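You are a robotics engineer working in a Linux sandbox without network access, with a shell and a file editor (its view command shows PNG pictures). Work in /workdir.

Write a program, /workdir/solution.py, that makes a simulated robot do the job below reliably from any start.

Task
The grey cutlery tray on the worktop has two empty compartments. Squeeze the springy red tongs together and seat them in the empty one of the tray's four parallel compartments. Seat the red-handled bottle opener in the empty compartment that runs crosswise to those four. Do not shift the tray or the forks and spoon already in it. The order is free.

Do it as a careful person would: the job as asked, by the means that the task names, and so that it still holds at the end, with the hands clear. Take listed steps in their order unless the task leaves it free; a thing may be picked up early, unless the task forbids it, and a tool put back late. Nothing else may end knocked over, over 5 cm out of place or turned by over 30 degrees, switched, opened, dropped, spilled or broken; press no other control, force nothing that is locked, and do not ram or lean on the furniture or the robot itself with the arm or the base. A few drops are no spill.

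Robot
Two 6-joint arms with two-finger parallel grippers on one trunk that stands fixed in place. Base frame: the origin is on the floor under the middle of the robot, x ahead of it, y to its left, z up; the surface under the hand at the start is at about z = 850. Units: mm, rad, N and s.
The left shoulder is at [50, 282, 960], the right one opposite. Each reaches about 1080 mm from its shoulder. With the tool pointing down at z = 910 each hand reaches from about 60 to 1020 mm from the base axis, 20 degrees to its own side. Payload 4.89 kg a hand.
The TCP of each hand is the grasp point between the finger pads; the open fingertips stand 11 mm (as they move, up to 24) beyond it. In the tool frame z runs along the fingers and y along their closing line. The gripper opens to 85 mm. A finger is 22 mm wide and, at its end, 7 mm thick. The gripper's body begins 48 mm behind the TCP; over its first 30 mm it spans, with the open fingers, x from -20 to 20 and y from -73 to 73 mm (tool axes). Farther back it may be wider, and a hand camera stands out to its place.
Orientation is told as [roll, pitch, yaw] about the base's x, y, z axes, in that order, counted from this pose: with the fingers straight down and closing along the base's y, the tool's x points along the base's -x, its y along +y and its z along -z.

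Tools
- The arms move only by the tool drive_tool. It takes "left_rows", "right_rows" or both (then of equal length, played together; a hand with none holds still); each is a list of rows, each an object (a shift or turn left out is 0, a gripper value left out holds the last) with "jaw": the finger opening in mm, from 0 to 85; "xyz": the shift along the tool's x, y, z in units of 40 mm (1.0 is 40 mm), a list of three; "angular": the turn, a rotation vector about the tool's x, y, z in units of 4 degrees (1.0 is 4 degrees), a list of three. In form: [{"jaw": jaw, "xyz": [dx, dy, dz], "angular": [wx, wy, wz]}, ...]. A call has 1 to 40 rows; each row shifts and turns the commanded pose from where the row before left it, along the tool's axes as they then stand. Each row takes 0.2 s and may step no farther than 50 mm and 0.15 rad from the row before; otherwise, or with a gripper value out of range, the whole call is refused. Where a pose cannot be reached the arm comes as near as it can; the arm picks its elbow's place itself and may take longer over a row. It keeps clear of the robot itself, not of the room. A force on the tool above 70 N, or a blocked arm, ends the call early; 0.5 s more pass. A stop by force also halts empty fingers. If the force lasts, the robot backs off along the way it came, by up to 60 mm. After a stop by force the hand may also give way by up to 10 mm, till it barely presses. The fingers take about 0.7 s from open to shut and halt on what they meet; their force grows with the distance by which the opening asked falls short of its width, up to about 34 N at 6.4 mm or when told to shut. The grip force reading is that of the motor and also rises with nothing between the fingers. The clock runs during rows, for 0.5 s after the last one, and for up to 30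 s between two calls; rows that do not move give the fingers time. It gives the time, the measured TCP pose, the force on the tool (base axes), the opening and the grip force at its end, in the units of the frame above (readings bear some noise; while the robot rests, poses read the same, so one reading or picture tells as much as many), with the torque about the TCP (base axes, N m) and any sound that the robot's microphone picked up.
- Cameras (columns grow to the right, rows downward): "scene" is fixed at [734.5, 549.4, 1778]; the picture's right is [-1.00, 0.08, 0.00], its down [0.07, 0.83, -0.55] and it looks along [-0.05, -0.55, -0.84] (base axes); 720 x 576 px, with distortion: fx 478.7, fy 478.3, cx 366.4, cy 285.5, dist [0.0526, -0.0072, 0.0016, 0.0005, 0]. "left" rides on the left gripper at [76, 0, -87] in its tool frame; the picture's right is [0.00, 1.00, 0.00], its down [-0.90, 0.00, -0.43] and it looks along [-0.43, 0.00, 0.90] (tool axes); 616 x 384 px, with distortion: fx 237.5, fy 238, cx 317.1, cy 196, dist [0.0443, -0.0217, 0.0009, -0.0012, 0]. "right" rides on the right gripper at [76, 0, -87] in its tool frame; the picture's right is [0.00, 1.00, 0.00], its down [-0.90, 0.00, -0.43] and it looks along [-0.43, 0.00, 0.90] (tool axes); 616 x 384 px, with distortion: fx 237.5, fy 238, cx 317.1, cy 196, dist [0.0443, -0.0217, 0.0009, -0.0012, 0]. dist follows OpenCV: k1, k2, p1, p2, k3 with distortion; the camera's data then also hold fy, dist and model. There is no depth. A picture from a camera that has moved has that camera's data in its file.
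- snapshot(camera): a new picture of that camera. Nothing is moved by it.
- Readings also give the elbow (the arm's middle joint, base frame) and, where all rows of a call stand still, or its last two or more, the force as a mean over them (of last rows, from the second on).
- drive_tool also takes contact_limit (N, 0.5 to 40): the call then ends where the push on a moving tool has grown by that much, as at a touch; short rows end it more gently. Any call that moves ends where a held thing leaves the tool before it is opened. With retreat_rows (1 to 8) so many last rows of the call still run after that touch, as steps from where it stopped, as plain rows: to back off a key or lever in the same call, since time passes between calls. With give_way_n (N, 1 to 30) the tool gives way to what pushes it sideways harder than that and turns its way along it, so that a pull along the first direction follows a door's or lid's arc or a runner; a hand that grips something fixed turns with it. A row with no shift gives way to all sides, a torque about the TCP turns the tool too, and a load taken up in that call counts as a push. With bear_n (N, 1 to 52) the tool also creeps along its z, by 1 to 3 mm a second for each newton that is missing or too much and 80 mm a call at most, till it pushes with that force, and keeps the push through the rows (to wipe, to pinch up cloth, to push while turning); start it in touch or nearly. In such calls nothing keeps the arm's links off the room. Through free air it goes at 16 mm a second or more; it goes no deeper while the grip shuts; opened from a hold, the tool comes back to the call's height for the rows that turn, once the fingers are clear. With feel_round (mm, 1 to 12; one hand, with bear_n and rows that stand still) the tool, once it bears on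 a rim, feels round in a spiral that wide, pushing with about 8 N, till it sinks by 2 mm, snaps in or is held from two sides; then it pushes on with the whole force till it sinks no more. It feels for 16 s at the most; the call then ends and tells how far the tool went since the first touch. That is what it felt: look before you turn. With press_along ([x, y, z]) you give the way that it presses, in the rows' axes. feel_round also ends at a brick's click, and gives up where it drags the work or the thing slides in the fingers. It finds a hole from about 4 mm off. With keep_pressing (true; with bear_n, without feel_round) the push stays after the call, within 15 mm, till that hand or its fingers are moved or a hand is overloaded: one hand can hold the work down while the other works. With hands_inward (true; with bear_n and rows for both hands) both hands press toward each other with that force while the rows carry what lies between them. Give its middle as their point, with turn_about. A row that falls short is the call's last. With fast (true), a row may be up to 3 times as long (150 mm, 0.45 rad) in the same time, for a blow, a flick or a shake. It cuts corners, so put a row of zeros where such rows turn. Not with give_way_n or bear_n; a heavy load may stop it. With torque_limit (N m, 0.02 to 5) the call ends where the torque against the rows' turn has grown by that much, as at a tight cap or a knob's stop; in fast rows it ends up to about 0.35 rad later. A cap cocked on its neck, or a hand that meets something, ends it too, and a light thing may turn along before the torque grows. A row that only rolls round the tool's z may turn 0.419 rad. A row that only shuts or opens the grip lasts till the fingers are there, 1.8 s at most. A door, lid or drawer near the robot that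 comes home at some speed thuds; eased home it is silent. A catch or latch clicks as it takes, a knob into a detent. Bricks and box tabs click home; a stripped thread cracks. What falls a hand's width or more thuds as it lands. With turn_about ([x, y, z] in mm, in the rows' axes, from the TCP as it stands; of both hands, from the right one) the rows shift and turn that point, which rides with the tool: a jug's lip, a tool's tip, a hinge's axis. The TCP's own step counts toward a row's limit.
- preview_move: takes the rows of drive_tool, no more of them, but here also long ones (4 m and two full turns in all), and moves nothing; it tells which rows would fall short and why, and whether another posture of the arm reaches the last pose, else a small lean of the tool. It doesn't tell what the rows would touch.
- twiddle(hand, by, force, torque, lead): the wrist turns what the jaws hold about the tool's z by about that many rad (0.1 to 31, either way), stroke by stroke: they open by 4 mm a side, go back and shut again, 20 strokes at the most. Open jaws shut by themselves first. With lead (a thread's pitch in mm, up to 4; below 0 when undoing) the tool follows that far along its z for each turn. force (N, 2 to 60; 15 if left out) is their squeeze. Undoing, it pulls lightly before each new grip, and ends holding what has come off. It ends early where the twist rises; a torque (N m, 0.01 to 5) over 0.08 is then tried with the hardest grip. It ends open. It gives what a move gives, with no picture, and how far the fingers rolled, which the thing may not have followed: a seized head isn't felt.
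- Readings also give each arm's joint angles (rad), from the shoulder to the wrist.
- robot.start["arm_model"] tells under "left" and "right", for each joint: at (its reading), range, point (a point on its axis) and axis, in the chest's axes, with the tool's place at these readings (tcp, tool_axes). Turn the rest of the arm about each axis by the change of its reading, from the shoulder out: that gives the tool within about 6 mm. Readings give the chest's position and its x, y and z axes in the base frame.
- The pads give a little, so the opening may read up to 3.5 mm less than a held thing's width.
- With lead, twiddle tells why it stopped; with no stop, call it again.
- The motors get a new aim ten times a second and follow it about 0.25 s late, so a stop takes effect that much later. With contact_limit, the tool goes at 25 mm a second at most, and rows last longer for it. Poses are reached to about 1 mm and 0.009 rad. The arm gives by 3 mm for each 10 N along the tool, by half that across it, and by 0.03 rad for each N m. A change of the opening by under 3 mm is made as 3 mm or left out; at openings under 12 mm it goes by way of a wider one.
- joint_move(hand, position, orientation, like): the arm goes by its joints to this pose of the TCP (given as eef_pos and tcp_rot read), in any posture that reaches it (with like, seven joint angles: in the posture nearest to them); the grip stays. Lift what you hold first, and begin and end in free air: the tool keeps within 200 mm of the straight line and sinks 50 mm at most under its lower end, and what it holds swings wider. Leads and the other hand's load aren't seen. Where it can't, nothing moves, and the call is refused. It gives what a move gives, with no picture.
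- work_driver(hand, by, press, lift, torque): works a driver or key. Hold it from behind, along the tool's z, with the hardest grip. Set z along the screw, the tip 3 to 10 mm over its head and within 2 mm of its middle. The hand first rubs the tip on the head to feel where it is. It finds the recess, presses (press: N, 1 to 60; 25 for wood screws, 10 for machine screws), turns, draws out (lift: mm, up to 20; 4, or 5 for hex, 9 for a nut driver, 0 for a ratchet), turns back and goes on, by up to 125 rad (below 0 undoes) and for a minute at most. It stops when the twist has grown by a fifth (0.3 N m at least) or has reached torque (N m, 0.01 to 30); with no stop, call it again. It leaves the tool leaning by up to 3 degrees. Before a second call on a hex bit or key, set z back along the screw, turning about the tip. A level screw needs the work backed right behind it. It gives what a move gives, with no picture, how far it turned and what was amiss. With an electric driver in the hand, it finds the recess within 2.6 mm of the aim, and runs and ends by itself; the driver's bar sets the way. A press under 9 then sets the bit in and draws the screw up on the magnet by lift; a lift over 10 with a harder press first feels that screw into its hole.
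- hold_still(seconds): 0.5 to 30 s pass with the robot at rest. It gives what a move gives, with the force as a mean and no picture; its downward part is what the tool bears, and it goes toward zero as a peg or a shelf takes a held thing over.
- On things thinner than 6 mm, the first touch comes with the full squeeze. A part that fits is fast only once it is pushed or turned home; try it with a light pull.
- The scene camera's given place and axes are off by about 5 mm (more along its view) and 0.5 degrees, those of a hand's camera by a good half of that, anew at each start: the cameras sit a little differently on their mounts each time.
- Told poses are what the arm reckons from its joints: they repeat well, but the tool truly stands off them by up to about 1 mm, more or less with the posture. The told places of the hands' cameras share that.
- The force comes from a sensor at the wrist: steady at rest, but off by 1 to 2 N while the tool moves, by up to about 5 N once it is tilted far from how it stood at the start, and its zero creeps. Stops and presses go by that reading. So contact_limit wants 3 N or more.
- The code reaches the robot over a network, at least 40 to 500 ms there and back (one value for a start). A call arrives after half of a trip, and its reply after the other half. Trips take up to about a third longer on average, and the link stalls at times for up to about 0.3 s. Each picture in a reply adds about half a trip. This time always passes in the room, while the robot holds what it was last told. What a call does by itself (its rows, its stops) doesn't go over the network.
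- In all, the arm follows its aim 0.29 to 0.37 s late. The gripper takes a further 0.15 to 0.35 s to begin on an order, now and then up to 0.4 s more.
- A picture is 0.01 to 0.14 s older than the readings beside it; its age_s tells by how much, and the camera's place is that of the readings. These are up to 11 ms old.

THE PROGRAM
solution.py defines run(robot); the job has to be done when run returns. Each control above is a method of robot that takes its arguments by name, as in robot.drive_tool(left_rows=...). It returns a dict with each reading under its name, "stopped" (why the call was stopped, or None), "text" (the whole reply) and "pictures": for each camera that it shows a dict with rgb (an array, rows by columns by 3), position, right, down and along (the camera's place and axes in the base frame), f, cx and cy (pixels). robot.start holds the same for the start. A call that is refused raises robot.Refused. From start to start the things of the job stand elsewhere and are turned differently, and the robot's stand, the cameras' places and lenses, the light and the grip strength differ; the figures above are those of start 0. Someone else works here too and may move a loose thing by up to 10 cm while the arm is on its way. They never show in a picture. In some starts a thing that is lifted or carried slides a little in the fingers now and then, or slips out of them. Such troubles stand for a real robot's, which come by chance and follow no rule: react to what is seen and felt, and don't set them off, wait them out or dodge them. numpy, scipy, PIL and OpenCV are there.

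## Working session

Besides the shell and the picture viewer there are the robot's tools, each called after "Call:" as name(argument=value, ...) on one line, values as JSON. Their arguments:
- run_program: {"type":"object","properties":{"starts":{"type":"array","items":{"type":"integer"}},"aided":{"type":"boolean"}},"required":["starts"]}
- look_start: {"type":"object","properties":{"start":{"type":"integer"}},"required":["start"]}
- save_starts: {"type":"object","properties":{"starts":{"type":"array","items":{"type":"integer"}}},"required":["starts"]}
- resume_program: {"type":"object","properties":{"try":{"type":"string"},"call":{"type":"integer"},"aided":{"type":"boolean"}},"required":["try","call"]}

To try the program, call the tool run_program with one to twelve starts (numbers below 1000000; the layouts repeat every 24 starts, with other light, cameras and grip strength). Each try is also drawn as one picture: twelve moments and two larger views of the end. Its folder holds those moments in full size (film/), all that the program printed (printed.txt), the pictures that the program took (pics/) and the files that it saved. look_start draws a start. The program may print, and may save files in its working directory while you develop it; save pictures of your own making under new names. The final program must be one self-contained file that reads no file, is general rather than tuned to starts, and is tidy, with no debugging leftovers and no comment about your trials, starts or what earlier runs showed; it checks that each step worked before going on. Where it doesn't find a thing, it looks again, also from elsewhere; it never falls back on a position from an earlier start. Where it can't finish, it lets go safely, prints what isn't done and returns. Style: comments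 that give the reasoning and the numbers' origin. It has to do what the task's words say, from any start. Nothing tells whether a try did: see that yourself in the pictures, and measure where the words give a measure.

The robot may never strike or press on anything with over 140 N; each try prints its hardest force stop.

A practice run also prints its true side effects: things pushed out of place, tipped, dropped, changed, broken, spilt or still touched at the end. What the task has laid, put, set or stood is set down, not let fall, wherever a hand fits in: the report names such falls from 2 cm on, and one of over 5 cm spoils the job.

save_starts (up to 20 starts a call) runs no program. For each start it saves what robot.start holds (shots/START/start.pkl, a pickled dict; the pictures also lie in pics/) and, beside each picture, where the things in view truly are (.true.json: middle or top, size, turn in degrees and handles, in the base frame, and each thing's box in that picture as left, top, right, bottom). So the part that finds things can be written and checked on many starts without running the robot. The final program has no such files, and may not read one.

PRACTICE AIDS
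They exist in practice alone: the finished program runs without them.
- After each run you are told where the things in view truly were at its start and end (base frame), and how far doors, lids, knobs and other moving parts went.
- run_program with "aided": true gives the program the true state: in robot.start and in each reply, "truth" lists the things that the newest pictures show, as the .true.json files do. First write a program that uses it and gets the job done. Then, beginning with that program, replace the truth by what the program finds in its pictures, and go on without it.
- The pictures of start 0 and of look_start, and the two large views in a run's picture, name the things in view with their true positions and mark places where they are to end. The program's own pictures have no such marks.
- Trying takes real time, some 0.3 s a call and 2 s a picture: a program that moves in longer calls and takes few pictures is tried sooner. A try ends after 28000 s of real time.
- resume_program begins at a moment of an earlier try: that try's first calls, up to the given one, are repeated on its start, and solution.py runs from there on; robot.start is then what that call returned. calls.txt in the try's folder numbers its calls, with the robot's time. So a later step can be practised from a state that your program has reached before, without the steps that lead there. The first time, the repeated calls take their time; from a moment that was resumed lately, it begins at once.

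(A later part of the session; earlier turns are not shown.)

Call:
run_program(starts=[148,149,150,151,152,153,154,155,156,157,158,159], aided=false)

```text
start 148: the program ran to its end; ended at 221 s after 87 calls; force stops 0; side effects: none; picture: runs/044_start148/film.png
truly, at the start (base frame, mm): tongs middle [566.0, -392.0, 865.0], turned -55.0 degrees; cutlery tray top [738.0, -79.0, 854.0], turned -8.0 degrees; bottle opener middle [639.0, 488.0, 862.0], turned -7.0 degrees; cutlery tray top [662.0, 105.0, 854.0], turned -8.0 degrees; fork middle [521.0, -59.0, 865.0], turned 82.0 degrees; fork middle [615.0, -79.0, 865.0], turned 82.0 degrees; fork middle [552.0, -41.0, 865.0], turned 82.0 degrees; fork middle [592.0, -39.0, 865.0], turned 82.0 degrees; cutlery tray middle [642.0, -31.0, 875.0], turned -8.0 degrees; spoon middle [668.0, -80.0, 863.0], turned 84.0 degrees; tumbler middle [765.0, -290.0, 896.0], turned -90.0 degrees; cereal bowl middle [810.0, 320.0, 884.0], turned -90.0 degrees; mug middle [775.0, -460.0, 897.0], turned -110.0 degrees; toaster cancel button middle [875.0, -290.0, 888.0], slid to -0.0 (shut 0.0, open 2.0); sponge middle [780.0, 480.0, 866.0]
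truly, at the end (base frame, mm): tongs middle [747.0, -79.0, 869.0], turned -101.0 degrees; cutlery tray top [737.0, -78.0, 854.0], turned -8.0 degrees; bottle opener middle [663.0, 105.0, 866.0], turned -9.0 degrees; cutlery tray top [661.0, 106.0, 854.0], turned -8.0 degrees; mug middle [775.0, -460.0, 897.0], turned -110.0 degrees; sponge middle [780.0, 480.0, 866.0]; mug middle [780.0, -640.0, 897.0], turned -75.0 degrees; tumbler middle [765.0, -290.0, 896.0], turned -90.0 degrees; cereal bowl middle [810.0, 320.0, 884.0], turned -90.0 degrees
truly, parts that move: toaster cancel button slides from 0 (shut) to 2 (open) mm: -0 at the start, -0 to -0 on the way, -0 at the end; top right drawer slides from 0 (shut) to 400 (open) mm: 0 at the start, 0 to 0 on the way, 0 at the end; toaster browning dial turns from 0 (shut) to 250 (open) degrees: 100 at the start, 100 to 100 on the way, 100 at the end; toaster lever slides from 0 (shut) to 76 (open) mm: -0 at the start, -0 to -0 on the way, -0 at the end; top left drawer slides from 0 (shut) to 400 (open) mm: 0 at the start, 0 to 0 on the way, 0 at the end
tongs: seated
bottle opener: seated

start 149: the program ran to its end; ended at 227 s after 86 calls; force stops 0; side effects: none; picture: runs/044_start149/film.png
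truly, at the start (base frame, mm): tongs middle [545.0, -383.0, 865.0], turned -84.0 degrees; cutlery tray top [606.0, 60.0, 854.0], turned 85.0 degrees; bottle opener middle [548.0, 397.0, 862.0], turned -124.0 degrees; cutlery tray top [427.0, -27.0, 854.0], turned 85.0 degrees; fork middle [599.0, -159.0, 865.0], turned 175.0 degrees; fork middle [579.0, -129.0, 865.0], turned 175.0 degrees; fork middle [575.0, -88.0, 865.0], turned 175.0 degrees; fork middle [613.0, -63.0, 865.0], turned 175.0 degrees; cutlery tray middle [564.0, -39.0, 875.0], turned 85.0 degrees; cereal bowl middle [760.0, 270.0, 884.0], turned -90.0 degrees; spoon middle [612.0, -10.0, 863.0], turned 177.0 degrees; tumbler middle [715.0, -340.0, 896.0], turned -90.0 degrees; sponge middle [730.0, 430.0, 866.0]; toaster cancel button middle [825.0, -340.0, 888.0], slid to -0.0 (shut 0.0, open 2.0); dish brush middle [885.0, 290.0, 870.0], turned -87.0 degrees
truly, at the end (base frame, mm): tongs middle [606.0, 70.0, 869.0], turned -9.0 degrees; cutlery tray top [605.0, 60.0, 854.0], turned 85.0 degrees; bottle opener middle [424.0, -28.0, 866.0], turned -94.0 degrees; cutlery tray top [425.0, -27.0, 854.0], turned 85.0 degrees; mug middle [725.0, -510.0, 897.0], turned -110.0 degrees; sponge middle [730.0, 430.0, 866.0]; tumbler middle [715.0, -340.0, 896.0], turned -90.0 degrees; slice of bread middle [709.0, 660.0, 863.0]; side plate middle [710.0, 660.0, 860.0], turned -90.0 degrees; mug middle [730.0, -690.0, 897.0], turned -75.0 degrees; fork middle [597.0, -158.0, 865.0], turned 175.0 degrees; toaster browning dial middle [822.0, -400.0, 888.0], turned to 100.0 degrees (shut 0.0, open 250.0); cereal bowl middle [760.0, 270.0, 884.0], turned -90.0 degrees; toaster cancel button middle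 [825.0, -340.0, 888.0], slid to -0.0 (shut 0.0, open 2.0); fork middle [578.0, -129.0, 865.0], turned 175.0 degrees
truly, parts that move: toaster cancel button slides from 0 (shut) to 2 (open) mm: -0 at the start, -0 to -0 on the way, -0 at the end; toaster browning dial turns from 0 (shut) to 250 (open) degrees: 100 at the start, 100 to 100 on the way, 100 at the end; toaster lever slides from 0 (shut) to 76 (open) mm: -0 at the start, -0 to -0 on the way, -0 at the end; top left drawer slides from 0 (shut) to 400 (open) mm: 0 at the start, 0 to 0 on the way, 0 at the end
tongs: seated
bottle opener: seated

start 150: the program ran to its end; ended at 426 s after 152 calls; force stops 0; side effects: none; picture: runs/044_start150/film.png
truly, at the start (base frame, mm): tongs middle [530.0, -352.0, 865.0], turned -154.0 degrees; cutlery tray top [677.0, -172.0, 854.0], turned -90.0 degrees; bottle opener middle [573.0, 358.0, 862.0], turned -88.0 degrees; cutlery tray top [848.0, -70.0, 854.0], turned -90.0 degrees; fork middle [665.0, 46.0, 865.0], turned 0.0 degrees; cereal bowl middle [760.0, 220.0, 884.0], turned -90.0 degrees; fork middle [687.0, 18.0, 865.0], turned 0.0 degrees; fork middle [659.0, -50.0, 865.0], turned 0.0 degrees; fork middle [695.0, -22.0, 865.0], turned 0.0 degrees; tumbler middle [715.0, -390.0, 896.0], turned -90.0 degrees; sponge middle [730.0, 380.0, 866.0]; cutlery tray middle [710.0, -70.0, 875.0], turned -90.0 degrees; spoon middle [665.0, -103.0, 863.0], turned 2.0 degrees; dish brush middle [885.0, 240.0, 870.0], turned -87.0 degrees; toaster cancel button middle [825.0, -390.0, 888.0], slid to -0.0 (shut 0.0, open 2.0)
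truly, at the end (base frame, mm): tongs middle [676.0, -182.0, 869.0], turned 177.0 degrees; cutlery tray top [676.0, -172.0, 854.0], turned -90.0 degrees; bottle opener middle [844.0, -64.0, 865.0], turned -90.0 degrees; cutlery tray top [847.0, -70.0, 854.0], turned -90.0 degrees; tumbler middle [715.0, -390.0, 896.0], turned -90.0 degrees; mug middle [725.0, -560.0, 897.0], turned -110.0 degrees; sponge middle [730.0, 380.0, 866.0]; slice of bread middle [709.0, 610.0, 863.0]; side plate middle [710.0, 610.0, 860.0], turned -90.0 degrees; toaster browning dial middle [822.0, -450.0, 888.0], turned to 100.0 degrees (shut 0.0, open 250.0); toaster cancel button middle [825.0, -390.0, 888.0], slid to -0.0 (shut 0.0, open 2.0); mug middle [730.0, -740.0, 897.0], turned -75.0 degrees; cereal bowl middle [760.0, 220.0, 884.0], turned -90.0 degrees
truly, parts that move: toaster cancel button slides from 0 (shut) to 2 (open) mm: -0 at the start, -0 to -0 on the way, -0 at the end; toaster browning dial turns from 0 (shut) to 250 (open) degrees: 100 at the start, 100 to 100 on the way, 100 at the end; toaster lever slides from 0 (shut) to 76 (open) mm: -0 at the start, -0 to -0 on the way, -0 at the end; dial turns from 0 (shut) to 355 (open) degrees: 0 at the start, 0 to 0 on the way, 0 at the end
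Looking again: the tongs no longer lay where seen.
Looking again: the left arm was stopped: stopped in row 4 (left hand): the held thing left the tool; the commanded pose is now the measured one.
Looking again: the left arm was stopped: stopped in row 4 (left hand): the held thing left the tool; the commanded pose is now the measured one.
Looking again: the left arm was stopped: stopped in row 4 (left hand): the held thing left the tool; the commanded pose is now the measured one.
tongs: seated
bottle opener: seated

start 151: the program ran to its end; ended at 512 s after 177 calls; force stops 0; side effects: none; picture: runs/044_start151/film.png
truly, at the start (base frame, mm): tongs middle [537.0, -334.0, 865.0], turned 98.0 degrees; cutlery tray top [665.0, -141.0, 854.0], turned -90.0 degrees; bottle opener middle [458.0, 384.0, 862.0], turned -72.0 degrees; cutlery tray top [836.0, -39.0, 854.0], turned -90.0 degrees; tumbler middle [715.0, -340.0, 896.0], turned -90.0 degrees; mug middle [725.0, -510.0, 897.0], turned -110.0 degrees; toaster cancel button middle [825.0, -340.0, 888.0], slid to -0.0 (shut 0.0, open 2.0); toaster browning dial middle [822.0, -400.0, 888.0], turned to 100.0 degrees (shut 0.0, open 250.0); fork middle [653.0, 77.0, 865.0], turned 0.0 degrees; cereal bowl middle [760.0, 270.0, 884.0], turned -90.0 degrees; toaster lever middle [931.0, -370.0, 976.0], slid to -0.0 (shut 0.0, open 76.0); fork middle [675.0, 49.0, 865.0], turned 0.0 degrees; fork middle [683.0, 9.0, 865.0], turned 0.0 degrees; fork middle [647.0, -19.0, 865.0], turned 0.0 degrees; toaster middle [962.0, -370.0, 945.0], turned -90.0 degrees; cutlery tray middle [698.0, -39.0, 875.0], turned -90.0 degrees
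truly, at the end (base frame, mm): tongs middle [664.0, -151.0, 869.0], turned 176.0 degrees; cutlery tray top [665.0, -141.0, 854.0], turned -90.0 degrees; bottle opener middle [834.0, -36.0, 866.0], turned -90.0 degrees; cutlery tray top [836.0, -40.0, 854.0], turned -90.0 degrees; mug middle [725.0, -510.0, 897.0], turned -110.0 degrees; sponge middle [730.0, 430.0, 866.0]; tumbler middle [715.0, -340.0, 896.0], turned -90.0 degrees; slice of bread middle [709.0, 660.0, 863.0]; mug middle [730.0, -690.0, 897.0], turned -75.0 degrees; side plate middle [710.0, 660.0, 860.0], turned -90.0 degrees; toaster browning dial middle [822.0, -400.0, 888.0], turned to 100.0 degrees (shut 0.0, open 250.0); cereal bowl middle [760.0, 270.0, 884.0], turned -90.0 degrees; toaster cancel button middle [825.0, -340.0, 888.0], slid to -0.0 (shut 0.0, open 2.0)
truly, parts that move: toaster cancel button slides from 0 (shut) to 2 (open) mm: -0 at the start, -0 to -0 on the way, -0 at the end; toaster browning dial turns from 0 (shut) to 250 (open) degrees: 100 at the start, 100 to 100 on the way, 100 at the end; toaster lever slides from 0 (shut) to 76 (open) mm: -0 at the start, -0 to -0 on the way, -0 at the end; kettle switch turns from 0 (shut) to 14 (open) degrees: 0 at the start, 0 to 0 on the way, 0 at the end; top left drawer slides from 0 (shut) to 400 (open) mm: 0 at the start, 0 to 0 on the way, 0 at the end; dial turns from 0 (shut) to 355 (open) degrees: 0 at the start, 0 to 0 on the way, 0 at the end
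Looking again: the right arm was stopped: stopped in row 6 (right hand): the held thing left the tool; the commanded pose is now the measured one.
Looking again: the right arm was stopped: stopped in row 4 (right hand): the held thing left the tool; the commanded pose is now the measured one.
Looking again: the tongs tipped in the fingers.
Looking again: the tongs tipped in the fingers.
tongs: seated
bottle opener: seated

start 152: the program ran to its end; ended at 626 s after 239 calls; force stops 0; side effects: none; picture: runs/044_start152/film.png
truly, at the start (base frame, mm): tongs middle [526.0, -398.0, 865.0], turned -92.0 degrees; cutlery tray top [793.0, 43.0, 854.0], turned 98.0 degrees; bottle opener middle [507.0, 190.0, 862.0], turned 60.0 degrees; cutlery tray top [638.0, -83.0, 854.0], turned 98.0 degrees; tumbler middle [765.0, -340.0, 896.0], turned -90.0 degrees; mug middle [775.0, -510.0, 897.0], turned -110.0 degrees; fork middle [811.0, -147.0, 865.0], turned -172.0 degrees; fork middle [836.0, -171.0, 865.0], turned -172.0 degrees; toaster cancel button middle [875.0, -340.0, 888.0], slid to -0.0 (shut 0.0, open 2.0); fork middle [797.0, -108.0, 865.0], turned -172.0 degrees; toaster browning dial middle [871.0, -400.0, 888.0], turned to 100.0 degrees (shut 0.0, open 250.0); cutlery tray middle [775.0, -63.0, 875.0], turned 98.0 degrees; fork middle [828.0, -75.0, 865.0], turned -172.0 degrees; toaster lever middle [981.0, -370.0, 976.0], slid to -0.0 (shut 0.0, open 76.0); spoon middle [815.0, -24.0, 863.0], turned -170.0 degrees; toaster middle [1012.0, -370.0, 945.0], turned -90.0 degrees
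truly, at the end (base frame, mm): tongs middle [794.0, 32.0, 869.0], turned 9.0 degrees; cutlery tray top [793.0, 43.0, 854.0], turned 98.0 degrees; bottle opener middle [640.0, -93.0, 865.0], turned 97.0 degrees; cutlery tray top [639.0, -82.0, 854.0], turned 98.0 degrees; mug middle [775.0, -510.0, 897.0], turned -110.0 degrees; tumbler middle [765.0, -340.0, 896.0], turned -90.0 degrees; sponge middle [780.0, 430.0, 866.0]; slice of bread middle [759.0, 660.0, 863.0]; mug middle [780.0, -690.0, 897.0], turned -75.0 degrees; side plate middle [760.0, 660.0, 860.0], turned -90.0 degrees
truly, parts that move: toaster cancel button slides from 0 (shut) to 2 (open) mm: -0 at the start, -0 to -0 on the way, -0 at the end; toaster browning dial turns from 0 (shut) to 250 (open) degrees: 100 at the start, 100 to 100 on the way, 100 at the end; toaster lever slides from 0 (shut) to 76 (open) mm: -0 at the start, -0 to -0 on the way, -0 at the end; top right drawer slides from 0 (shut) to 400 (open) mm: 0 at the start, 0 to 0 on the way, 0 at the end; kettle switch turns from 0 (shut) to 14 (open) degrees: 0 at the start, 0 to 0 on the way, 0 at the end; top left drawer slides from 0 (shut) to 400 (open) mm: 0 at the start, 0 to 0 on the way, 0 at the end
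Looking again: the tongs no longer lay where seen.
Looking again: the tongs tipped in the fingers.
Looking again: the tongs tipped in the fingers.
Looking again: the right arm was stopped: stopped in row 5 (right hand): the held thing left the tool; the commanded pose is now the measured one.
Looking again: the right arm was stopped: stopped in row 6 (right hand): the held thing left the tool; the commanded pose is now the measured one.
Looking again: the tongs tipped in the fingers.
Looking again: the left arm was stopped: stopped in row 4 (left hand): the held thing left the tool; the commanded pose is now the measured one.
tongs: seated
bottle opener: seated

start 153: the program ran to its end; ended at 280 s after 106 calls; force stops 0; side effects: none; picture: runs/044_start153/film.png
truly, at the start (base frame, mm): tongs middle [490.0, -371.0, 865.0], turned 47.0 degrees; cutlery tray top [627.0, -72.0, 854.0], turned -90.0 degrees; bottle opener middle [484.0, 263.0, 862.0], turned -160.0 degrees; cutlery tray top [798.0, 30.0, 854.0], turned -90.0 degrees; tumbler middle [665.0, -290.0, 896.0], turned -90.0 degrees; fork middle [615.0, 146.0, 865.0], turned 0.0 degrees; fork middle [637.0, 118.0, 865.0], turned 0.0 degrees; fork middle [609.0, 50.0, 865.0], turned 0.0 degrees; fork middle [645.0, 78.0, 865.0], turned 0.0 degrees; cutlery tray middle [660.0, 30.0, 875.0], turned -90.0 degrees; toaster cancel button middle [775.0, -290.0, 888.0], slid to -0.0 (shut 0.0, open 2.0); mug middle [675.0, -460.0, 897.0], turned -110.0 degrees; spoon middle [615.0, -3.0, 863.0], turned 2.0 degrees; toaster browning dial middle [771.0, -350.0, 888.0], turned to 100.0 degrees (shut 0.0, open 250.0); cereal bowl middle [710.0, 320.0, 884.0], turned -90.0 degrees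; toaster lever middle [881.0, -320.0, 976.0], slid to -0.0 (shut 0.0, open 76.0)
truly, at the end (base frame, mm): tongs middle [629.0, -80.0, 869.0], turned 177.0 degrees; cutlery tray top [629.0, -71.0, 854.0], turned -90.0 degrees; bottle opener middle [799.0, 28.0, 866.0], turned -89.0 degrees; cutlery tray top [800.0, 31.0, 854.0], turned -90.0 degrees; mug middle [675.0, -460.0, 897.0], turned -110.0 degrees; sponge middle [680.0, 480.0, 866.0]; mug middle [680.0, -640.0, 897.0], turned -75.0 degrees; tumbler middle [665.0, -290.0, 896.0], turned -90.0 degrees; cereal bowl middle [710.0, 320.0, 884.0], turned -90.0 degrees; toaster browning dial middle [771.0, -350.0, 888.0], turned to 100.0 degrees (shut 0.0, open 250.0); slice of bread middle [659.0, 710.0, 863.0]; side plate middle [660.0, 710.0, 860.0], turned -90.0 degrees; toaster cancel button middle [775.0, -290.0, 888.0], slid to -0.0 (shut 0.0, open 2.0); sink plug middle [810.0, 530.0, 863.0], turned -90.0 degrees; kettle switch middle [813.0, -628.0, 888.0], turned to 0.0 degrees (shut 0.0, open 14.0); fork middle [617.0, 147.0, 865.0], turned 0.0 degrees
truly, parts that move: toaster cancel button slides from 0 (shut) to 2 (open) mm: -0 at the start, -0 to -0 on the way, -0 at the end; toaster browning dial turns from 0 (shut) to 250 (open) degrees: 100 at the start, 100 to 100 on the way, 100 at the end; toaster lever slides from 0 (shut) to 76 (open) mm: -0 at the start, -0 to -0 on the way, -0 at the end; kettle switch turns from 0 (shut) to 14 (open) degrees: 0 at the start, 0 to 0 on the way, 0 at the end; dial turns from 0 (shut) to 355 (open) degrees: 0 at the start, 0 to 0 on the way, 0 at the end; spray bottle trigger turns from 0 (shut) to 20 (open) degrees: -0 at the start, -0 to -0 on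 the way, -0 at the end
Looking again: the tongs no longer lay where seen.
tongs: seated
bottle opener: seated

start 154: the program ran to its end; ended at 235 s after 87 calls; force stops 0; side effects: none; picture: runs/044_start154/film.png
truly, at the start (base frame, mm): tongs middle [541.0, -527.0, 865.0], turned 136.0 degrees; cutlery tray top [727.0, -172.0, 854.0], turned -90.0 degrees; bottle opener middle [541.0, 202.0, 862.0], turned 112.0 degrees; cutlery tray top [898.0, -70.0, 854.0], turned -90.0 degrees; tumbler middle [765.0, -390.0, 896.0], turned -90.0 degrees; mug middle [775.0, -560.0, 897.0], turned -110.0 degrees; toaster browning dial middle [871.0, -450.0, 888.0], turned to 100.0 degrees (shut 0.0, open 250.0); toaster cancel button middle [875.0, -390.0, 888.0], slid to -0.0 (shut 0.0, open 2.0); fork middle [715.0, 46.0, 865.0], turned 0.0 degrees; fork middle [737.0, 18.0, 865.0], turned 0.0 degrees; toaster lever middle [981.0, -420.0, 976.0], slid to -0.0 (shut 0.0, open 76.0); cereal bowl middle [810.0, 220.0, 884.0], turned -90.0 degrees; fork middle [709.0, -50.0, 865.0], turned 0.0 degrees; fork middle [745.0, -22.0, 865.0], turned 0.0 degrees; mug middle [780.0, -740.0, 897.0], turned -75.0 degrees; cutlery tray middle [760.0, -70.0, 875.0], turned -90.0 degrees
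truly, at the end (base frame, mm): tongs middle [729.0, -183.0, 869.0], turned 176.0 degrees; cutlery tray top [729.0, -172.0, 854.0], turned -90.0 degrees; bottle opener middle [901.0, -69.0, 866.0], turned 89.0 degrees; cutlery tray top [900.0, -70.0, 854.0], turned -90.0 degrees; tumbler middle [765.0, -390.0, 896.0], turned -90.0 degrees; mug middle [775.0, -560.0, 897.0], turned -110.0 degrees; sponge middle [780.0, 380.0, 866.0]; slice of bread middle [759.0, 610.0, 863.0]; side plate middle [760.0, 610.0, 860.0], turned -90.0 degrees
truly, parts that move: toaster browning dial turns from 0 (shut) to 250 (open) degrees: 100 at the start, 100 to 100 on the way, 100 at the end; toaster cancel button slides from 0 (shut) to 2 (open) mm: -0 at the start, -0 to -0 on the way, -0 at the end; toaster lever slides from 0 (shut) to 76 (open) mm: -0 at the start, -0 to -0 on the way, -0 at the end; kettle switch turns from 0 (shut) to 14 (open) degrees: 0 at the start, 0 to 0 on the way, 0 at the end; top right drawer slides from 0 (shut) to 400 (open) mm: 0 at the start, 0 to 0 on the way, 0 at the end; dial turns from 0 (shut) to 355 (open) degrees: 0 at the start, 0 to 0 on the way, 0 at the end
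tongs: seated
bottle opener: seated

start 155: the program ran to its end; ended at 286 s after 105 calls; force stops 0; side effects: none; picture: runs/044_start155/film.png
truly, at the start (base frame, mm): tongs middle [556.0, -429.0, 865.0], turned -96.0 degrees; cutlery tray top [590.0, 67.0, 854.0], turned 105.0 degrees; bottle opener middle [524.0, 459.0, 862.0], turned -16.0 degrees; cutlery tray top [450.0, -75.0, 854.0], turned 105.0 degrees; tumbler middle [665.0, -340.0, 896.0], turned -90.0 degrees; fork middle [657.0, -141.0, 865.0], turned -165.0 degrees; toaster cancel button middle [775.0, -340.0, 888.0], slid to -0.0 (shut 0.0, open 2.0); fork middle [628.0, -119.0, 865.0], turned -165.0 degrees; toaster browning dial middle [771.0, -400.0, 888.0], turned to 100.0 degrees (shut 0.0, open 250.0); mug middle [675.0, -510.0, 897.0], turned -110.0 degrees; fork middle [611.0, -83.0, 865.0], turned -165.0 degrees; toaster lever middle [881.0, -370.0, 976.0], slid to -0.0 (shut 0.0, open 76.0); fork middle [638.0, -47.0, 865.0], turned -165.0 degrees; cutlery tray middle [584.0, -40.0, 875.0], turned 105.0 degrees; cereal bowl middle [710.0, 270.0, 884.0], turned -90.0 degrees; spoon middle [619.0, 3.0, 863.0], turned -163.0 degrees
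truly, at the end (base frame, mm): tongs middle [588.0, 76.0, 869.0], turned 11.0 degrees; cutlery tray top [590.0, 67.0, 854.0], turned 105.0 degrees; bottle opener middle [451.0, -76.0, 866.0], turned -75.0 degrees; cutlery tray top [450.0, -75.0, 854.0], turned 105.0 degrees; mug middle [675.0, -510.0, 897.0], turned -110.0 degrees; sponge middle [680.0, 430.0, 866.0]; tumbler middle [665.0, -340.0, 896.0], turned -90.0 degrees; slice of bread middle [659.0, 660.0, 863.0]; mug middle [680.0, -690.0, 897.0], turned -75.0 degrees; side plate middle [660.0, 660.0, 860.0], turned -90.0 degrees; toaster browning dial middle [771.0, -400.0, 888.0], turned to 100.0 degrees (shut 0.0, open 250.0); cereal bowl middle [710.0, 270.0, 884.0], turned -90.0 degrees; toaster cancel button middle [775.0, -340.0, 888.0], slid to -0.0 (shut 0.0, open 2.0); sink plug middle [810.0, 480.0, 863.0], turned -90.0 degrees; toaster lever middle [881.0, -370.0, 976.0], slid to -0.0 (shut 0.0, open 76.0); fork middle [657.0, -141.0, 865.0], turned -165.0 degrees
truly, parts that move: toaster cancel button slides from 0 (shut) to 2 (open) mm: -0 at the start, -0 to -0 on the way, -0 at the end; toaster browning dial turns from 0 (shut) to 250 (open) degrees: 100 at the start, 100 to 100 on the way, 100 at the end; toaster lever slides from 0 (shut) to 76 (open) mm: -0 at the start, -0 to -0 on the way, -0 at the end; top right drawer slides from 0 (shut) to 400 (open) mm: 0 at the start, 0 to 0 on the way, 0 at the end; top left drawer slides from 0 (shut) to 400 (open) mm: 0 at the start, 0 to 0 on the way, 0 at the end
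Looking again: something was in the way to the tongs.
tongs: seated
bottle opener: seated

start 156: the program ran to its end; ended at 264 s after 106 calls; force stops 0; side effects: none; picture: runs/044_start156/film.png
truly, at the start (base frame, mm): tongs middle [463.0, -437.0, 865.0], turned -113.0 degrees; cutlery tray top [737.0, -108.0, 854.0], turned 8.0 degrees; bottle opener middle [520.0, 226.0, 862.0], turned -37.0 degrees; cutlery tray top [612.0, 48.0, 854.0], turned 8.0 degrees; tumbler middle [715.0, -390.0, 896.0], turned -90.0 degrees; cereal bowl middle [760.0, 220.0, 884.0], turned -90.0 degrees; fork middle [522.0, -149.0, 865.0], turned 98.0 degrees; fork middle [585.0, -110.0, 865.0], turned 98.0 degrees; cutlery tray middle [631.0, -89.0, 875.0], turned 8.0 degrees; fork middle [547.0, -124.0, 865.0], turned 98.0 degrees; fork middle [618.0, -142.0, 865.0], turned 98.0 degrees; spoon middle [670.0, -129.0, 863.0], turned 100.0 degrees; mug middle [725.0, -560.0, 897.0], turned -110.0 degrees; sponge middle [730.0, 380.0, 866.0]; toaster cancel button middle [825.0, -390.0, 888.0], slid to -0.0 (shut 0.0, open 2.0); toaster browning dial middle [821.0, -450.0, 888.0], turned to 100.0 degrees (shut 0.0, open 250.0)
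truly, at the end (base frame, mm): tongs middle [746.0, -106.0, 869.0], turned -86.0 degrees; cutlery tray top [736.0, -107.0, 854.0], turned 8.0 degrees; bottle opener middle [613.0, 50.0, 866.0], turned -173.0 degrees; cutlery tray top [612.0, 48.0, 854.0], turned 8.0 degrees; tumbler middle [715.0, -390.0, 896.0], turned -90.0 degrees; mug middle [725.0, -560.0, 897.0], turned -110.0 degrees; sponge middle [730.0, 380.0, 866.0]; side plate middle [710.0, 610.0, 860.0], turned -90.0 degrees; toaster browning dial middle [821.0, -450.0, 888.0], turned to 100.0 degrees (shut 0.0, open 250.0); mug middle [730.0, -740.0, 897.0], turned -75.0 degrees; fork middle [522.0, -149.0, 865.0], turned 98.0 degrees; cereal bowl middle [760.0, 220.0, 884.0], turned -90.0 degrees
truly, parts that move: toaster cancel button slides from 0 (shut) to 2 (open) mm: -0 at the start, -0 to -0 on the way, -0 at the end; toaster browning dial turns from 0 (shut) to 250 (open) degrees: 100 at the start, 100 to 100 on the way, 100 at the end; toaster lever slides from 0 (shut) to 76 (open) mm: -0 at the start, -0 to -0 on the way, -0 at the end
Looking again: the bottle opener no longer lay where seen.
tongs: seated
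bottle opener: seated

start 157: the program ran to its end; ended at 229 s after 87 calls; force stops 0; side effects: none; picture: runs/044_start157/film.png
truly, at the start (base frame, mm): tongs middle [514.0, -355.0, 865.0], turned 150.0 degrees; cutlery tray top [550.0, -194.0, 854.0], turned -88.0 degrees; bottle opener middle [574.0, 288.0, 862.0], turned 10.0 degrees; cutlery tray top [717.0, -85.0, 854.0], turned -88.0 degrees; tumbler middle [715.0, -390.0, 896.0], turned -90.0 degrees; toaster cancel button middle [825.0, -390.0, 888.0], slid to -0.0 (shut 0.0, open 2.0); toaster browning dial middle [821.0, -450.0, 888.0], turned to 100.0 degrees (shut 0.0, open 250.0); mug middle [725.0, -560.0, 897.0], turned -110.0 degrees; toaster lever middle [931.0, -420.0, 976.0], slid to -0.0 (shut 0.0, open 76.0); fork middle [529.0, 23.0, 865.0], turned 2.0 degrees; fork middle [552.0, -4.0, 865.0], turned 2.0 degrees; fork middle [562.0, -44.0, 865.0], turned 2.0 degrees; fork middle [527.0, -73.0, 865.0], turned 2.0 degrees; spoon middle [535.0, -126.0, 863.0], turned 4.0 degrees; toaster middle [962.0, -420.0, 945.0], turned -90.0 degrees; cutlery tray middle [579.0, -91.0, 875.0], turned -88.0 degrees
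truly, at the end (base frame, mm): tongs middle [552.0, -203.0, 869.0], turned 179.0 degrees; cutlery tray top [551.0, -194.0, 854.0], turned -88.0 degrees; bottle opener middle [719.0, -84.0, 866.0], turned 93.0 degrees; cutlery tray top [718.0, -85.0, 854.0], turned -88.0 degrees; tumbler middle [715.0, -390.0, 896.0], turned -90.0 degrees; mug middle [725.0, -560.0, 897.0], turned -110.0 degrees; sponge middle [730.0, 380.0, 866.0]; slice of bread middle [709.0, 610.0, 863.0]; side plate middle [710.0, 610.0, 860.0], turned -90.0 degrees; toaster browning dial middle [821.0, -450.0, 888.0], turned to 100.0 degrees (shut 0.0, open 250.0); toaster cancel button middle [825.0, -390.0, 888.0], slid to -0.0 (shut 0.0, open 2.0); mug middle [730.0, -740.0, 897.0], turned -75.0 degrees; spoon middle [536.0, -126.0, 863.0], turned 4.0 degrees; cereal bowl middle [760.0, 220.0, 884.0], turned -90.0 degrees
truly, parts that move: toaster cancel button slides from 0 (shut) to 2 (open) mm: -0 at the start, -0 to -0 on the way, -0 at the end; toaster browning dial turns from 0 (shut) to 250 (open) degrees: 100 at the start, 100 to 100 on the way, 100 at the end; toaster lever slides from 0 (shut) to 76 (open) mm: -0 at the start, -0 to -0 on the way, -0 at the end; top right drawer slides from 0 (shut) to 400 (open) mm: 0 at the start, 0 to 0 on the way, 0 at the end
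tongs: seated
bottle opener: seated

start 158: the program ran to its end; ended at 229 s after 86 calls; force stops 0; side effects: none; picture: runs/044_start158/film.png
truly, at the start (base frame, mm): tongs middle [608.0, -295.0, 865.0], turned -77.0 degrees; cutlery tray top [727.0, -72.0, 854.0], turned -90.0 degrees; bottle opener middle [532.0, 364.0, 862.0], turned -180.0 degrees; cutlery tray top [898.0, 30.0, 854.0], turned -90.0 degrees; cereal bowl middle [810.0, 320.0, 884.0], turned -90.0 degrees; fork middle [715.0, 146.0, 865.0], turned 0.0 degrees; fork middle [737.0, 118.0, 865.0], turned 0.0 degrees; sponge middle [780.0, 480.0, 866.0]; tumbler middle [765.0, -290.0, 896.0], turned -90.0 degrees; fork middle [745.0, 78.0, 865.0], turned 0.0 degrees; fork middle [709.0, 50.0, 865.0], turned 0.0 degrees; cutlery tray middle [760.0, 30.0, 875.0], turned -90.0 degrees; spoon middle [715.0, -3.0, 863.0], turned 2.0 degrees; dish brush middle [935.0, 340.0, 870.0], turned -87.0 degrees; mug middle [775.0, -460.0, 897.0], turned -110.0 degrees; toaster cancel button middle [875.0, -290.0, 888.0], slid to -0.0 (shut 0.0, open 2.0)
truly, at the end (base frame, mm): tongs middle [726.0, -61.0, 869.0], turned -1.0 degrees; cutlery tray top [728.0, -72.0, 854.0], turned -90.0 degrees; bottle opener middle [900.0, 55.0, 866.0], turned -89.0 degrees; cutlery tray top [899.0, 30.0, 854.0], turned -90.0 degrees; mug middle [775.0, -460.0, 897.0], turned -110.0 degrees; sponge middle [780.0, 480.0, 866.0]; mug middle [780.0, -640.0, 897.0], turned -75.0 degrees; tumbler middle [765.0, -290.0, 896.0], turned -90.0 degrees; cereal bowl middle [810.0, 320.0, 884.0], turned -90.0 degrees
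truly, parts that move: toaster cancel button slides from 0 (shut) to 2 (open) mm: -0 at the start, -0 to -0 on the way, -0 at the end; toaster browning dial turns from 0 (shut) to 250 (open) degrees: 100 at the start, 100 to 100 on the way, 100 at the end; toaster lever slides from 0 (shut) to 76 (open) mm: -0 at the start, -0 to -0 on the way, -0 at the end; top left drawer slides from 0 (shut) to 400 (open) mm: 0 at the start, 0 to 0 on the way, 0 at the end
tongs: seated
bottle opener: seated

start 159: the program ran to its end; ended at 442 s after 165 calls; force stops 0; side effects: bottle opener tipped; picture: runs/044_start159/film.png
truly, at the start (base frame, mm): tongs middle [594.0, -315.0, 865.0], turned -99.0 degrees; cutlery tray top [677.0, -122.0, 854.0], turned -90.0 degrees; bottle opener middle [560.0, 363.0, 862.0], turned 170.0 degrees; cutlery tray top [848.0, -20.0, 854.0], turned -90.0 degrees; cereal bowl middle [760.0, 270.0, 884.0], turned -90.0 degrees; sponge middle [730.0, 430.0, 866.0]; fork middle [665.0, 96.0, 865.0], turned 0.0 degrees; fork middle [687.0, 68.0, 865.0], turned 0.0 degrees; tumbler middle [715.0, -340.0, 896.0], turned -90.0 degrees; dish brush middle [885.0, 290.0, 870.0], turned -87.0 degrees; fork middle [695.0, 28.0, 865.0], turned 0.0 degrees; spoon middle [665.0, -53.0, 863.0], turned 2.0 degrees; fork middle [659.0, 0.0, 865.0], turned 0.0 degrees; cutlery tray middle [710.0, -20.0, 875.0], turned -90.0 degrees; sink plug middle [860.0, 480.0, 863.0], turned -90.0 degrees; top left drawer middle [642.0, 328.0, 689.0], slid to 0.0 (shut 0.0, open 400.0)
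truly, at the end (base frame, mm): tongs middle [677.0, -131.0, 869.0], turned 177.0 degrees; cutlery tray top [677.0, -122.0, 854.0], turned -90.0 degrees; bottle opener middle [847.0, -13.0, 861.0], turned -90.0 degrees; cutlery tray top [848.0, -20.0, 854.0], turned -90.0 degrees; mug middle [725.0, -510.0, 897.0], turned -110.0 degrees; tumbler middle [715.0, -340.0, 896.0], turned -90.0 degrees; sponge middle [730.0, 430.0, 866.0]; slice of bread middle [709.0, 660.0, 863.0]; mug middle [730.0, -690.0, 897.0], turned -75.0 degrees; side plate middle [710.0, 660.0, 860.0], turned -90.0 degrees; toaster browning dial middle [821.0, -400.0, 888.0], turned to 100.0 degrees (shut 0.0, open 250.0); cereal bowl middle [760.0, 270.0, 884.0], turned -90.0 degrees; toaster cancel button middle [825.0, -340.0, 888.0], slid to -0.0 (shut 0.0, open 2.0)
truly, parts that move: top left drawer slides from 0 (shut) to 400 (open) mm: 0 at the start, 0 to 0 on the way, 0 at the end; toaster cancel button slides from 0 (shut) to 2 (open) mm: -0 at the start, -0 to -0 on the way, -0 at the end; toaster browning dial turns from 0 (shut) to 250 (open) degrees: 100 at the start, 100 to 100 on the way, 100 at the end; toaster lever slides from 0 (shut) to 76 (open) mm: -0 at the start, -0 to -0 on the way, -0 at the end; dial turns from 0 (shut) to 355 (open) degrees: 0 at the start, 0 to 0 on the way, 0 at the end
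Looking again: the tongs no longer lay where seen.
Looking again: the tongs tipped in the fingers.
Looking again: the left arm was stopped: stopped in row 5 (left hand): the held thing left the tool; the commanded pose is now the measured one.
Looking again: the left arm was stopped: stopped in row 5 (left hand): the held thing left the tool; the commanded pose is now the measured one.
tongs: seated
bottle opener: seated
```

```bash
cd /workdir/dev; cd ../runs/044_start159; ls; ls pics | tr '\n' ' '; sed -n 95,165p calls.txt | tr '\n' ';'
```

```text
calls.txt
film
film.png
pics
printed.txt
solution.py
000_left.json 000_left.png 000_right.json 000_right.png 000_scene.json 000_scene.png 005_right.json 005_right.png 008_right.json 008_right.png 010_right.json 010_right.png 013_right.json 013_right.png 015_right.json 015_right.png 018_right.json 018_right.png 023_right.json 023_right.png 026_right.json 026_right.png 032_right.json 032_right.png 035_right.json 035_right.png 037_right.json 037_right.png 040_right.json 040_right.png 042_right.json 042_right.png 045_right.json 045_right.png 049_right.json 049_right.png 052_right.json 052_right.png 056_right.json 056_right.png 057_right.json 057_right.png 059_right.json 059_right.png 062_right.json 062_right.png 076_right.json 076_right.png 079_right.json 079_right.png 081_right.json 081_right.png 085_right.json 085_right.png 088_right.json 088_right.png 091_right.json 091_right.png 094_right.json 094_right.png 096_right.json 096_right.png 097_right.json 097_right.png 099_right.json 099_right.png 110_right.json 110_right.png 113_right.json 113_right.png 115_right.json 115_right.png 120_left.json 120_left.png 122_left.json 122_left.png 125_left.json 125_left.png 127_left.json 127_left.png 129_left.json 129_left.png 132_left.json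 132_left.png 135_left.json 135_left.png 138_left.json 138_left.png 147_left.json 147_left.png 149_left.json 149_left.png 151_left.json 151_left.png 155_left.json 155_left.png 157_left.json 157_left.png 164_left.json 164_left.png 166_left.json 166_left.png 168_left.json 168_left.png 172_left.json 172_left.png 174_left.json 174_left.png 179_left.json 179_left.png 190_left.json 190_left.png 192_left.json 192_left.png 194_left.json 194_left.png 196_left.json 196_left.png 198_left.json 198_left.png 201_left.json 201_left.png 95 249.0 s snapshot;96 252.9 s drive_tool;97 253.1 s snapshot;98 258.8 s drive_tool;99 258.9 s snapshot;100 262.8 s drive_tool;101 263.0 s snapshot;102 266.9 s drive_tool;103 267.1 s snapshot;104 274.0 s drive_tool;105 278.4 s drive_tool;106 278.5 s snapshot;107 285.3 s drive_tool;108 285.4 s snapshot;109 287.6 s drive_tool;110 289.1 s drive_tool;111 294.5 s drive_tool;112 296.0 s drive_tool;113 297.6 s drive_tool;114 300.1 s drive_tool;115 302.5 s drive_tool;116 302.7 s snapshot;117 306.6 s drive_tool;118 306.7 s snapshot;119 310.6 s drive_tool;120 310.8 s snapshot;121 318.1 s drive_tool;122 325.6 s drive_tool;123 325.8 s snapshot;124 332.5 s drive_tool;125 332.7 s snapshot;126 335.0 s drive_tool;127 337.0 s drive_tool;128 339.0 s drive_tool;129 341.5 s drive_tool;130 343.5 s drive_tool;131 343.9 s snapshot;132 347.8 s drive_tool;133 348.0 s snapshot;134 351.9 s drive_tool;135 352.1 s snapshot;136 360.1 s drive_tool;137 367.5 s drive_tool;138 367.6 s snapshot;139 374.4 s drive_tool;140 374.6 s snapshot;141 376.7 s drive_tool;142 378.5 s drive_tool;143 380.8 s drive_tool;144 385.8 s drive_tool;145 386.0 s snapshot;146 387.7 s drive_tool;147 396.5 s drive_tool;148 399.3 s drive_tool;149 401.2 s drive_tool;150 404.8 s drive_tool;151 407.0 s drive_tool;152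 409.4 s drive_tool;153 411.5 s drive_tool;154 411.7 s snapshot;155 415.8 s drive_tool;156 415.9 s snapshot;157 419.8 s drive_tool;158 420.0 s snapshot;159 424.8 s drive_tool;160 424.9 s snapshot;161 428.8 s drive_tool;162 429.0 s snapshot;163 432.9 s drive_tool;164 433.1 s snapshot;165 441.7 s drive_tool;
```

View /workdir/runs/044_start159/film.png

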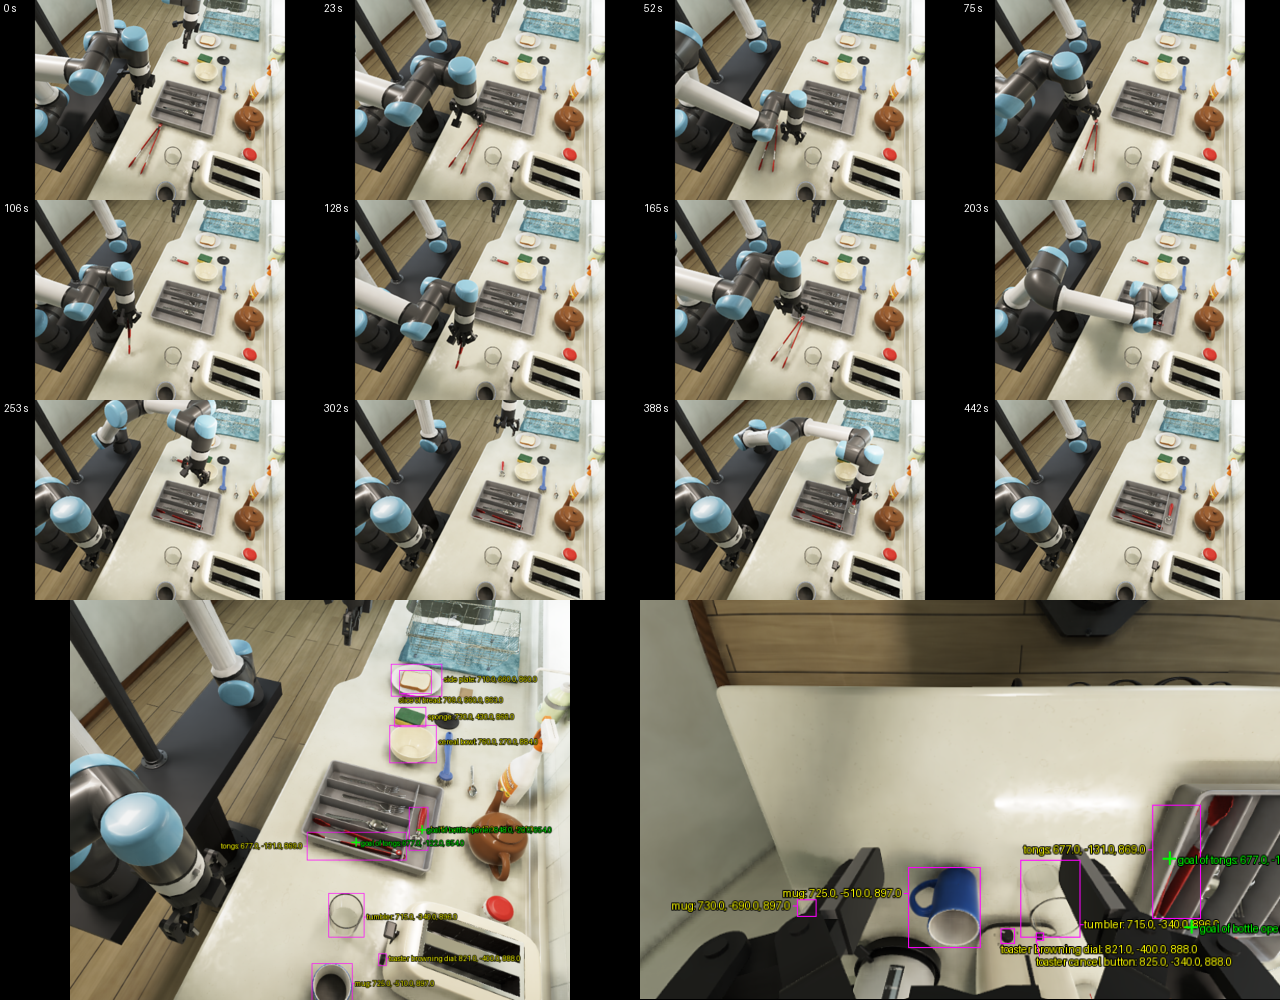

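```bash
cd /workdir/runs/044_start159/pics; python3 - <<'E'
import cv2,numpy as np
rows=[]
for names in (("135","155","172"),("138","157","174")):
    r=[]
    for n in names:
        im=cv2.imread(f"{n}_left.png")
        r.append(cv2.resize(im[40:340,217:417],None,fx=2,fy=2,interpolation=cv2.INTER_CUBIC))
    rows.append(np.hstack(r))
cv2.imwrite("/workdir/dev/m0.png",np.vstack(rows))
E
```

```text
(no output)
```

View /workdir/dev/m0.png

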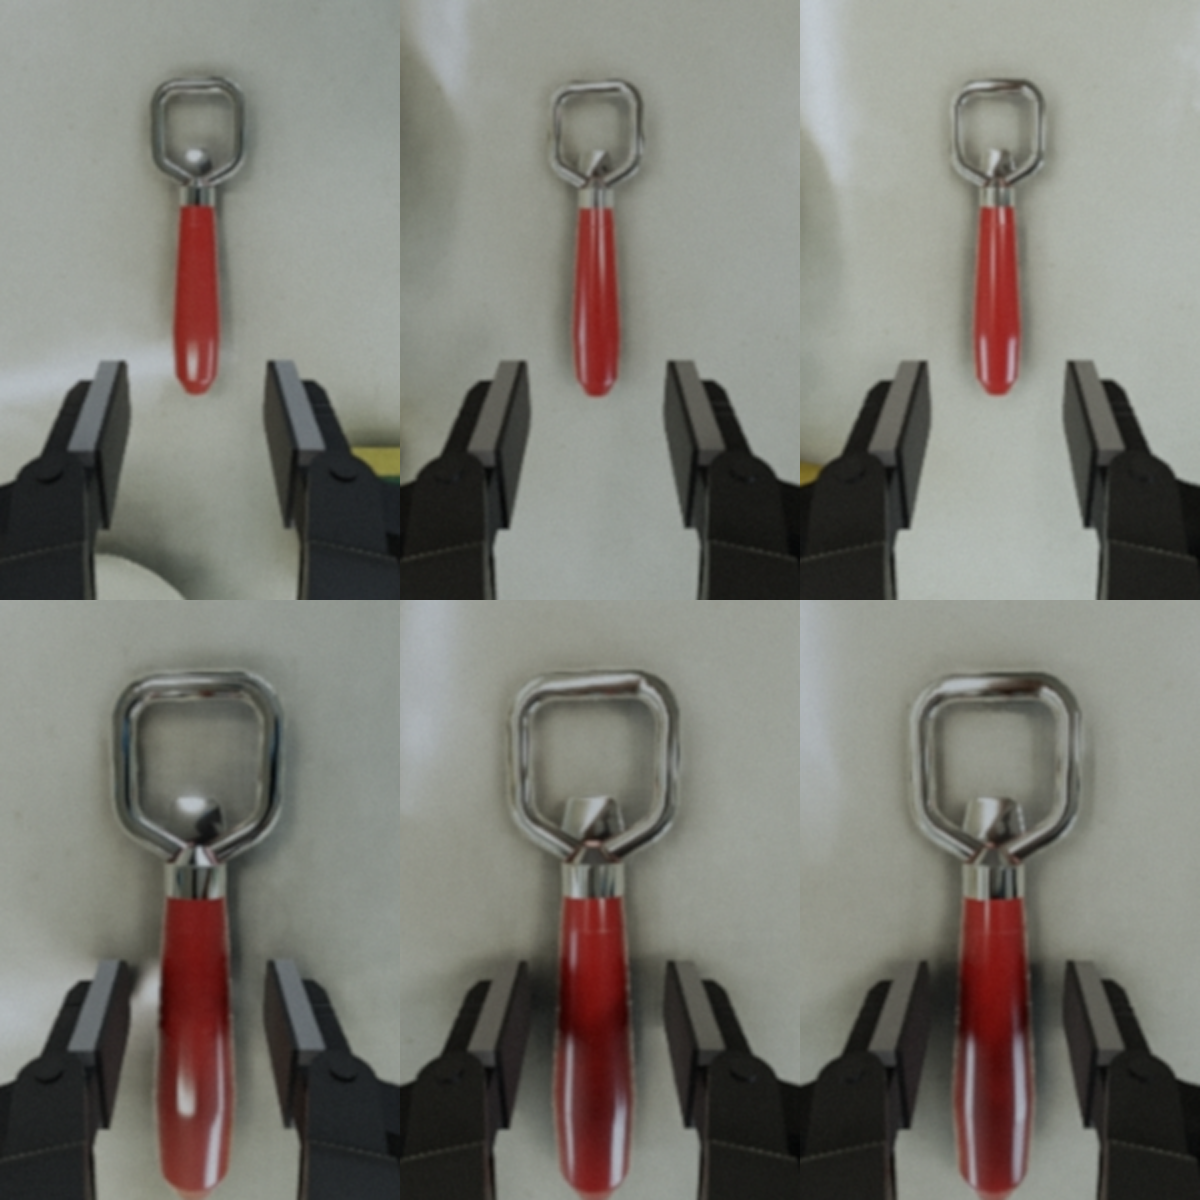

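```bash
cd /workdir/runs; grep -l -E "sight bot.* (1[0-9][0-9])$" */notes.txt; grep -H -E "sight bot.*T\[" */notes.txt | awk '{print $1,$(NF-2),$(NF-1),$NF}' | awk '$NF>3' | head -40; cat 040*/printed.txt
```

```text
017_start5/notes.txt
023_start0/notes.txt
023_start15/notes.txt
017_start5/notes.txt:78 861.0] -125.0 18
017_start5/notes.txt:97 857.0] -29.0 161
017_start5/notes.txt:103 857.0] -29.0 161
017_start5/notes.txt:114 857.0] -29.0 161
017_start5/notes.txt:125 857.0] -29.0 161
017_start5/notes.txt:136 857.0] -29.0 161
017_start5/notes.txt:147 857.0] -29.0 161
017_start5/notes.txt:158 857.0] -29.0 161
017_start5/notes.txt:172 857.0] -29.0 161
020_start36/notes.txt:79 861.0] -124.0 18
022_start45/notes.txt:91 861.0] 107.0 18
022_start45/notes.txt:114 865.0] 87.0 18
022_start46/notes.txt:97 861.0] -150.0 18
022_start46/notes.txt:103 861.0] -150.0 18
022_start46/notes.txt:118 861.0] -157.0 18
022_start46/notes.txt:141 865.0] -126.0 18
023_start0/notes.txt:136 857.0] -127.0 173
023_start0/notes.txt:159 861.0] -115.0 161
023_start15/notes.txt:138 857.0] 100.0 161
023_start15/notes.txt:144 857.0] 100.0 161
023_start15/notes.txt:167 861.0] 91.0 161
023_start3/notes.txt:119 907.0] -68.0 44
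023_start3/notes.txt:143 865.0] -81.0 18
023_start6/notes.txt:141 894.0] -61.0 47
023_start9/notes.txt:120 894.0] -91.0 59
023_start9/notes.txt:143 865.0] -90.0 18
shut [631.4 465.7 892.4] 0.0 [([681.0, 436.0, 857.0], -1.0, 161)]
probe [629.8 464.8 900.4] 0.0 [([681.0, 436.0, 857.0], -1.0, 161)]
rolled [635.6 468.8 899.9] 0.0 [([681.0, 436.0, 857.0], -1.0, 161)]
open [635.8 468.4 890.4] 36.8 [([681.0, 436.0, 857.0], -1.0, 161)]
end [656.7 479.7 966.5] 36.8 [([681.0, 436.0, 857.0], -1.0, 161)]
```

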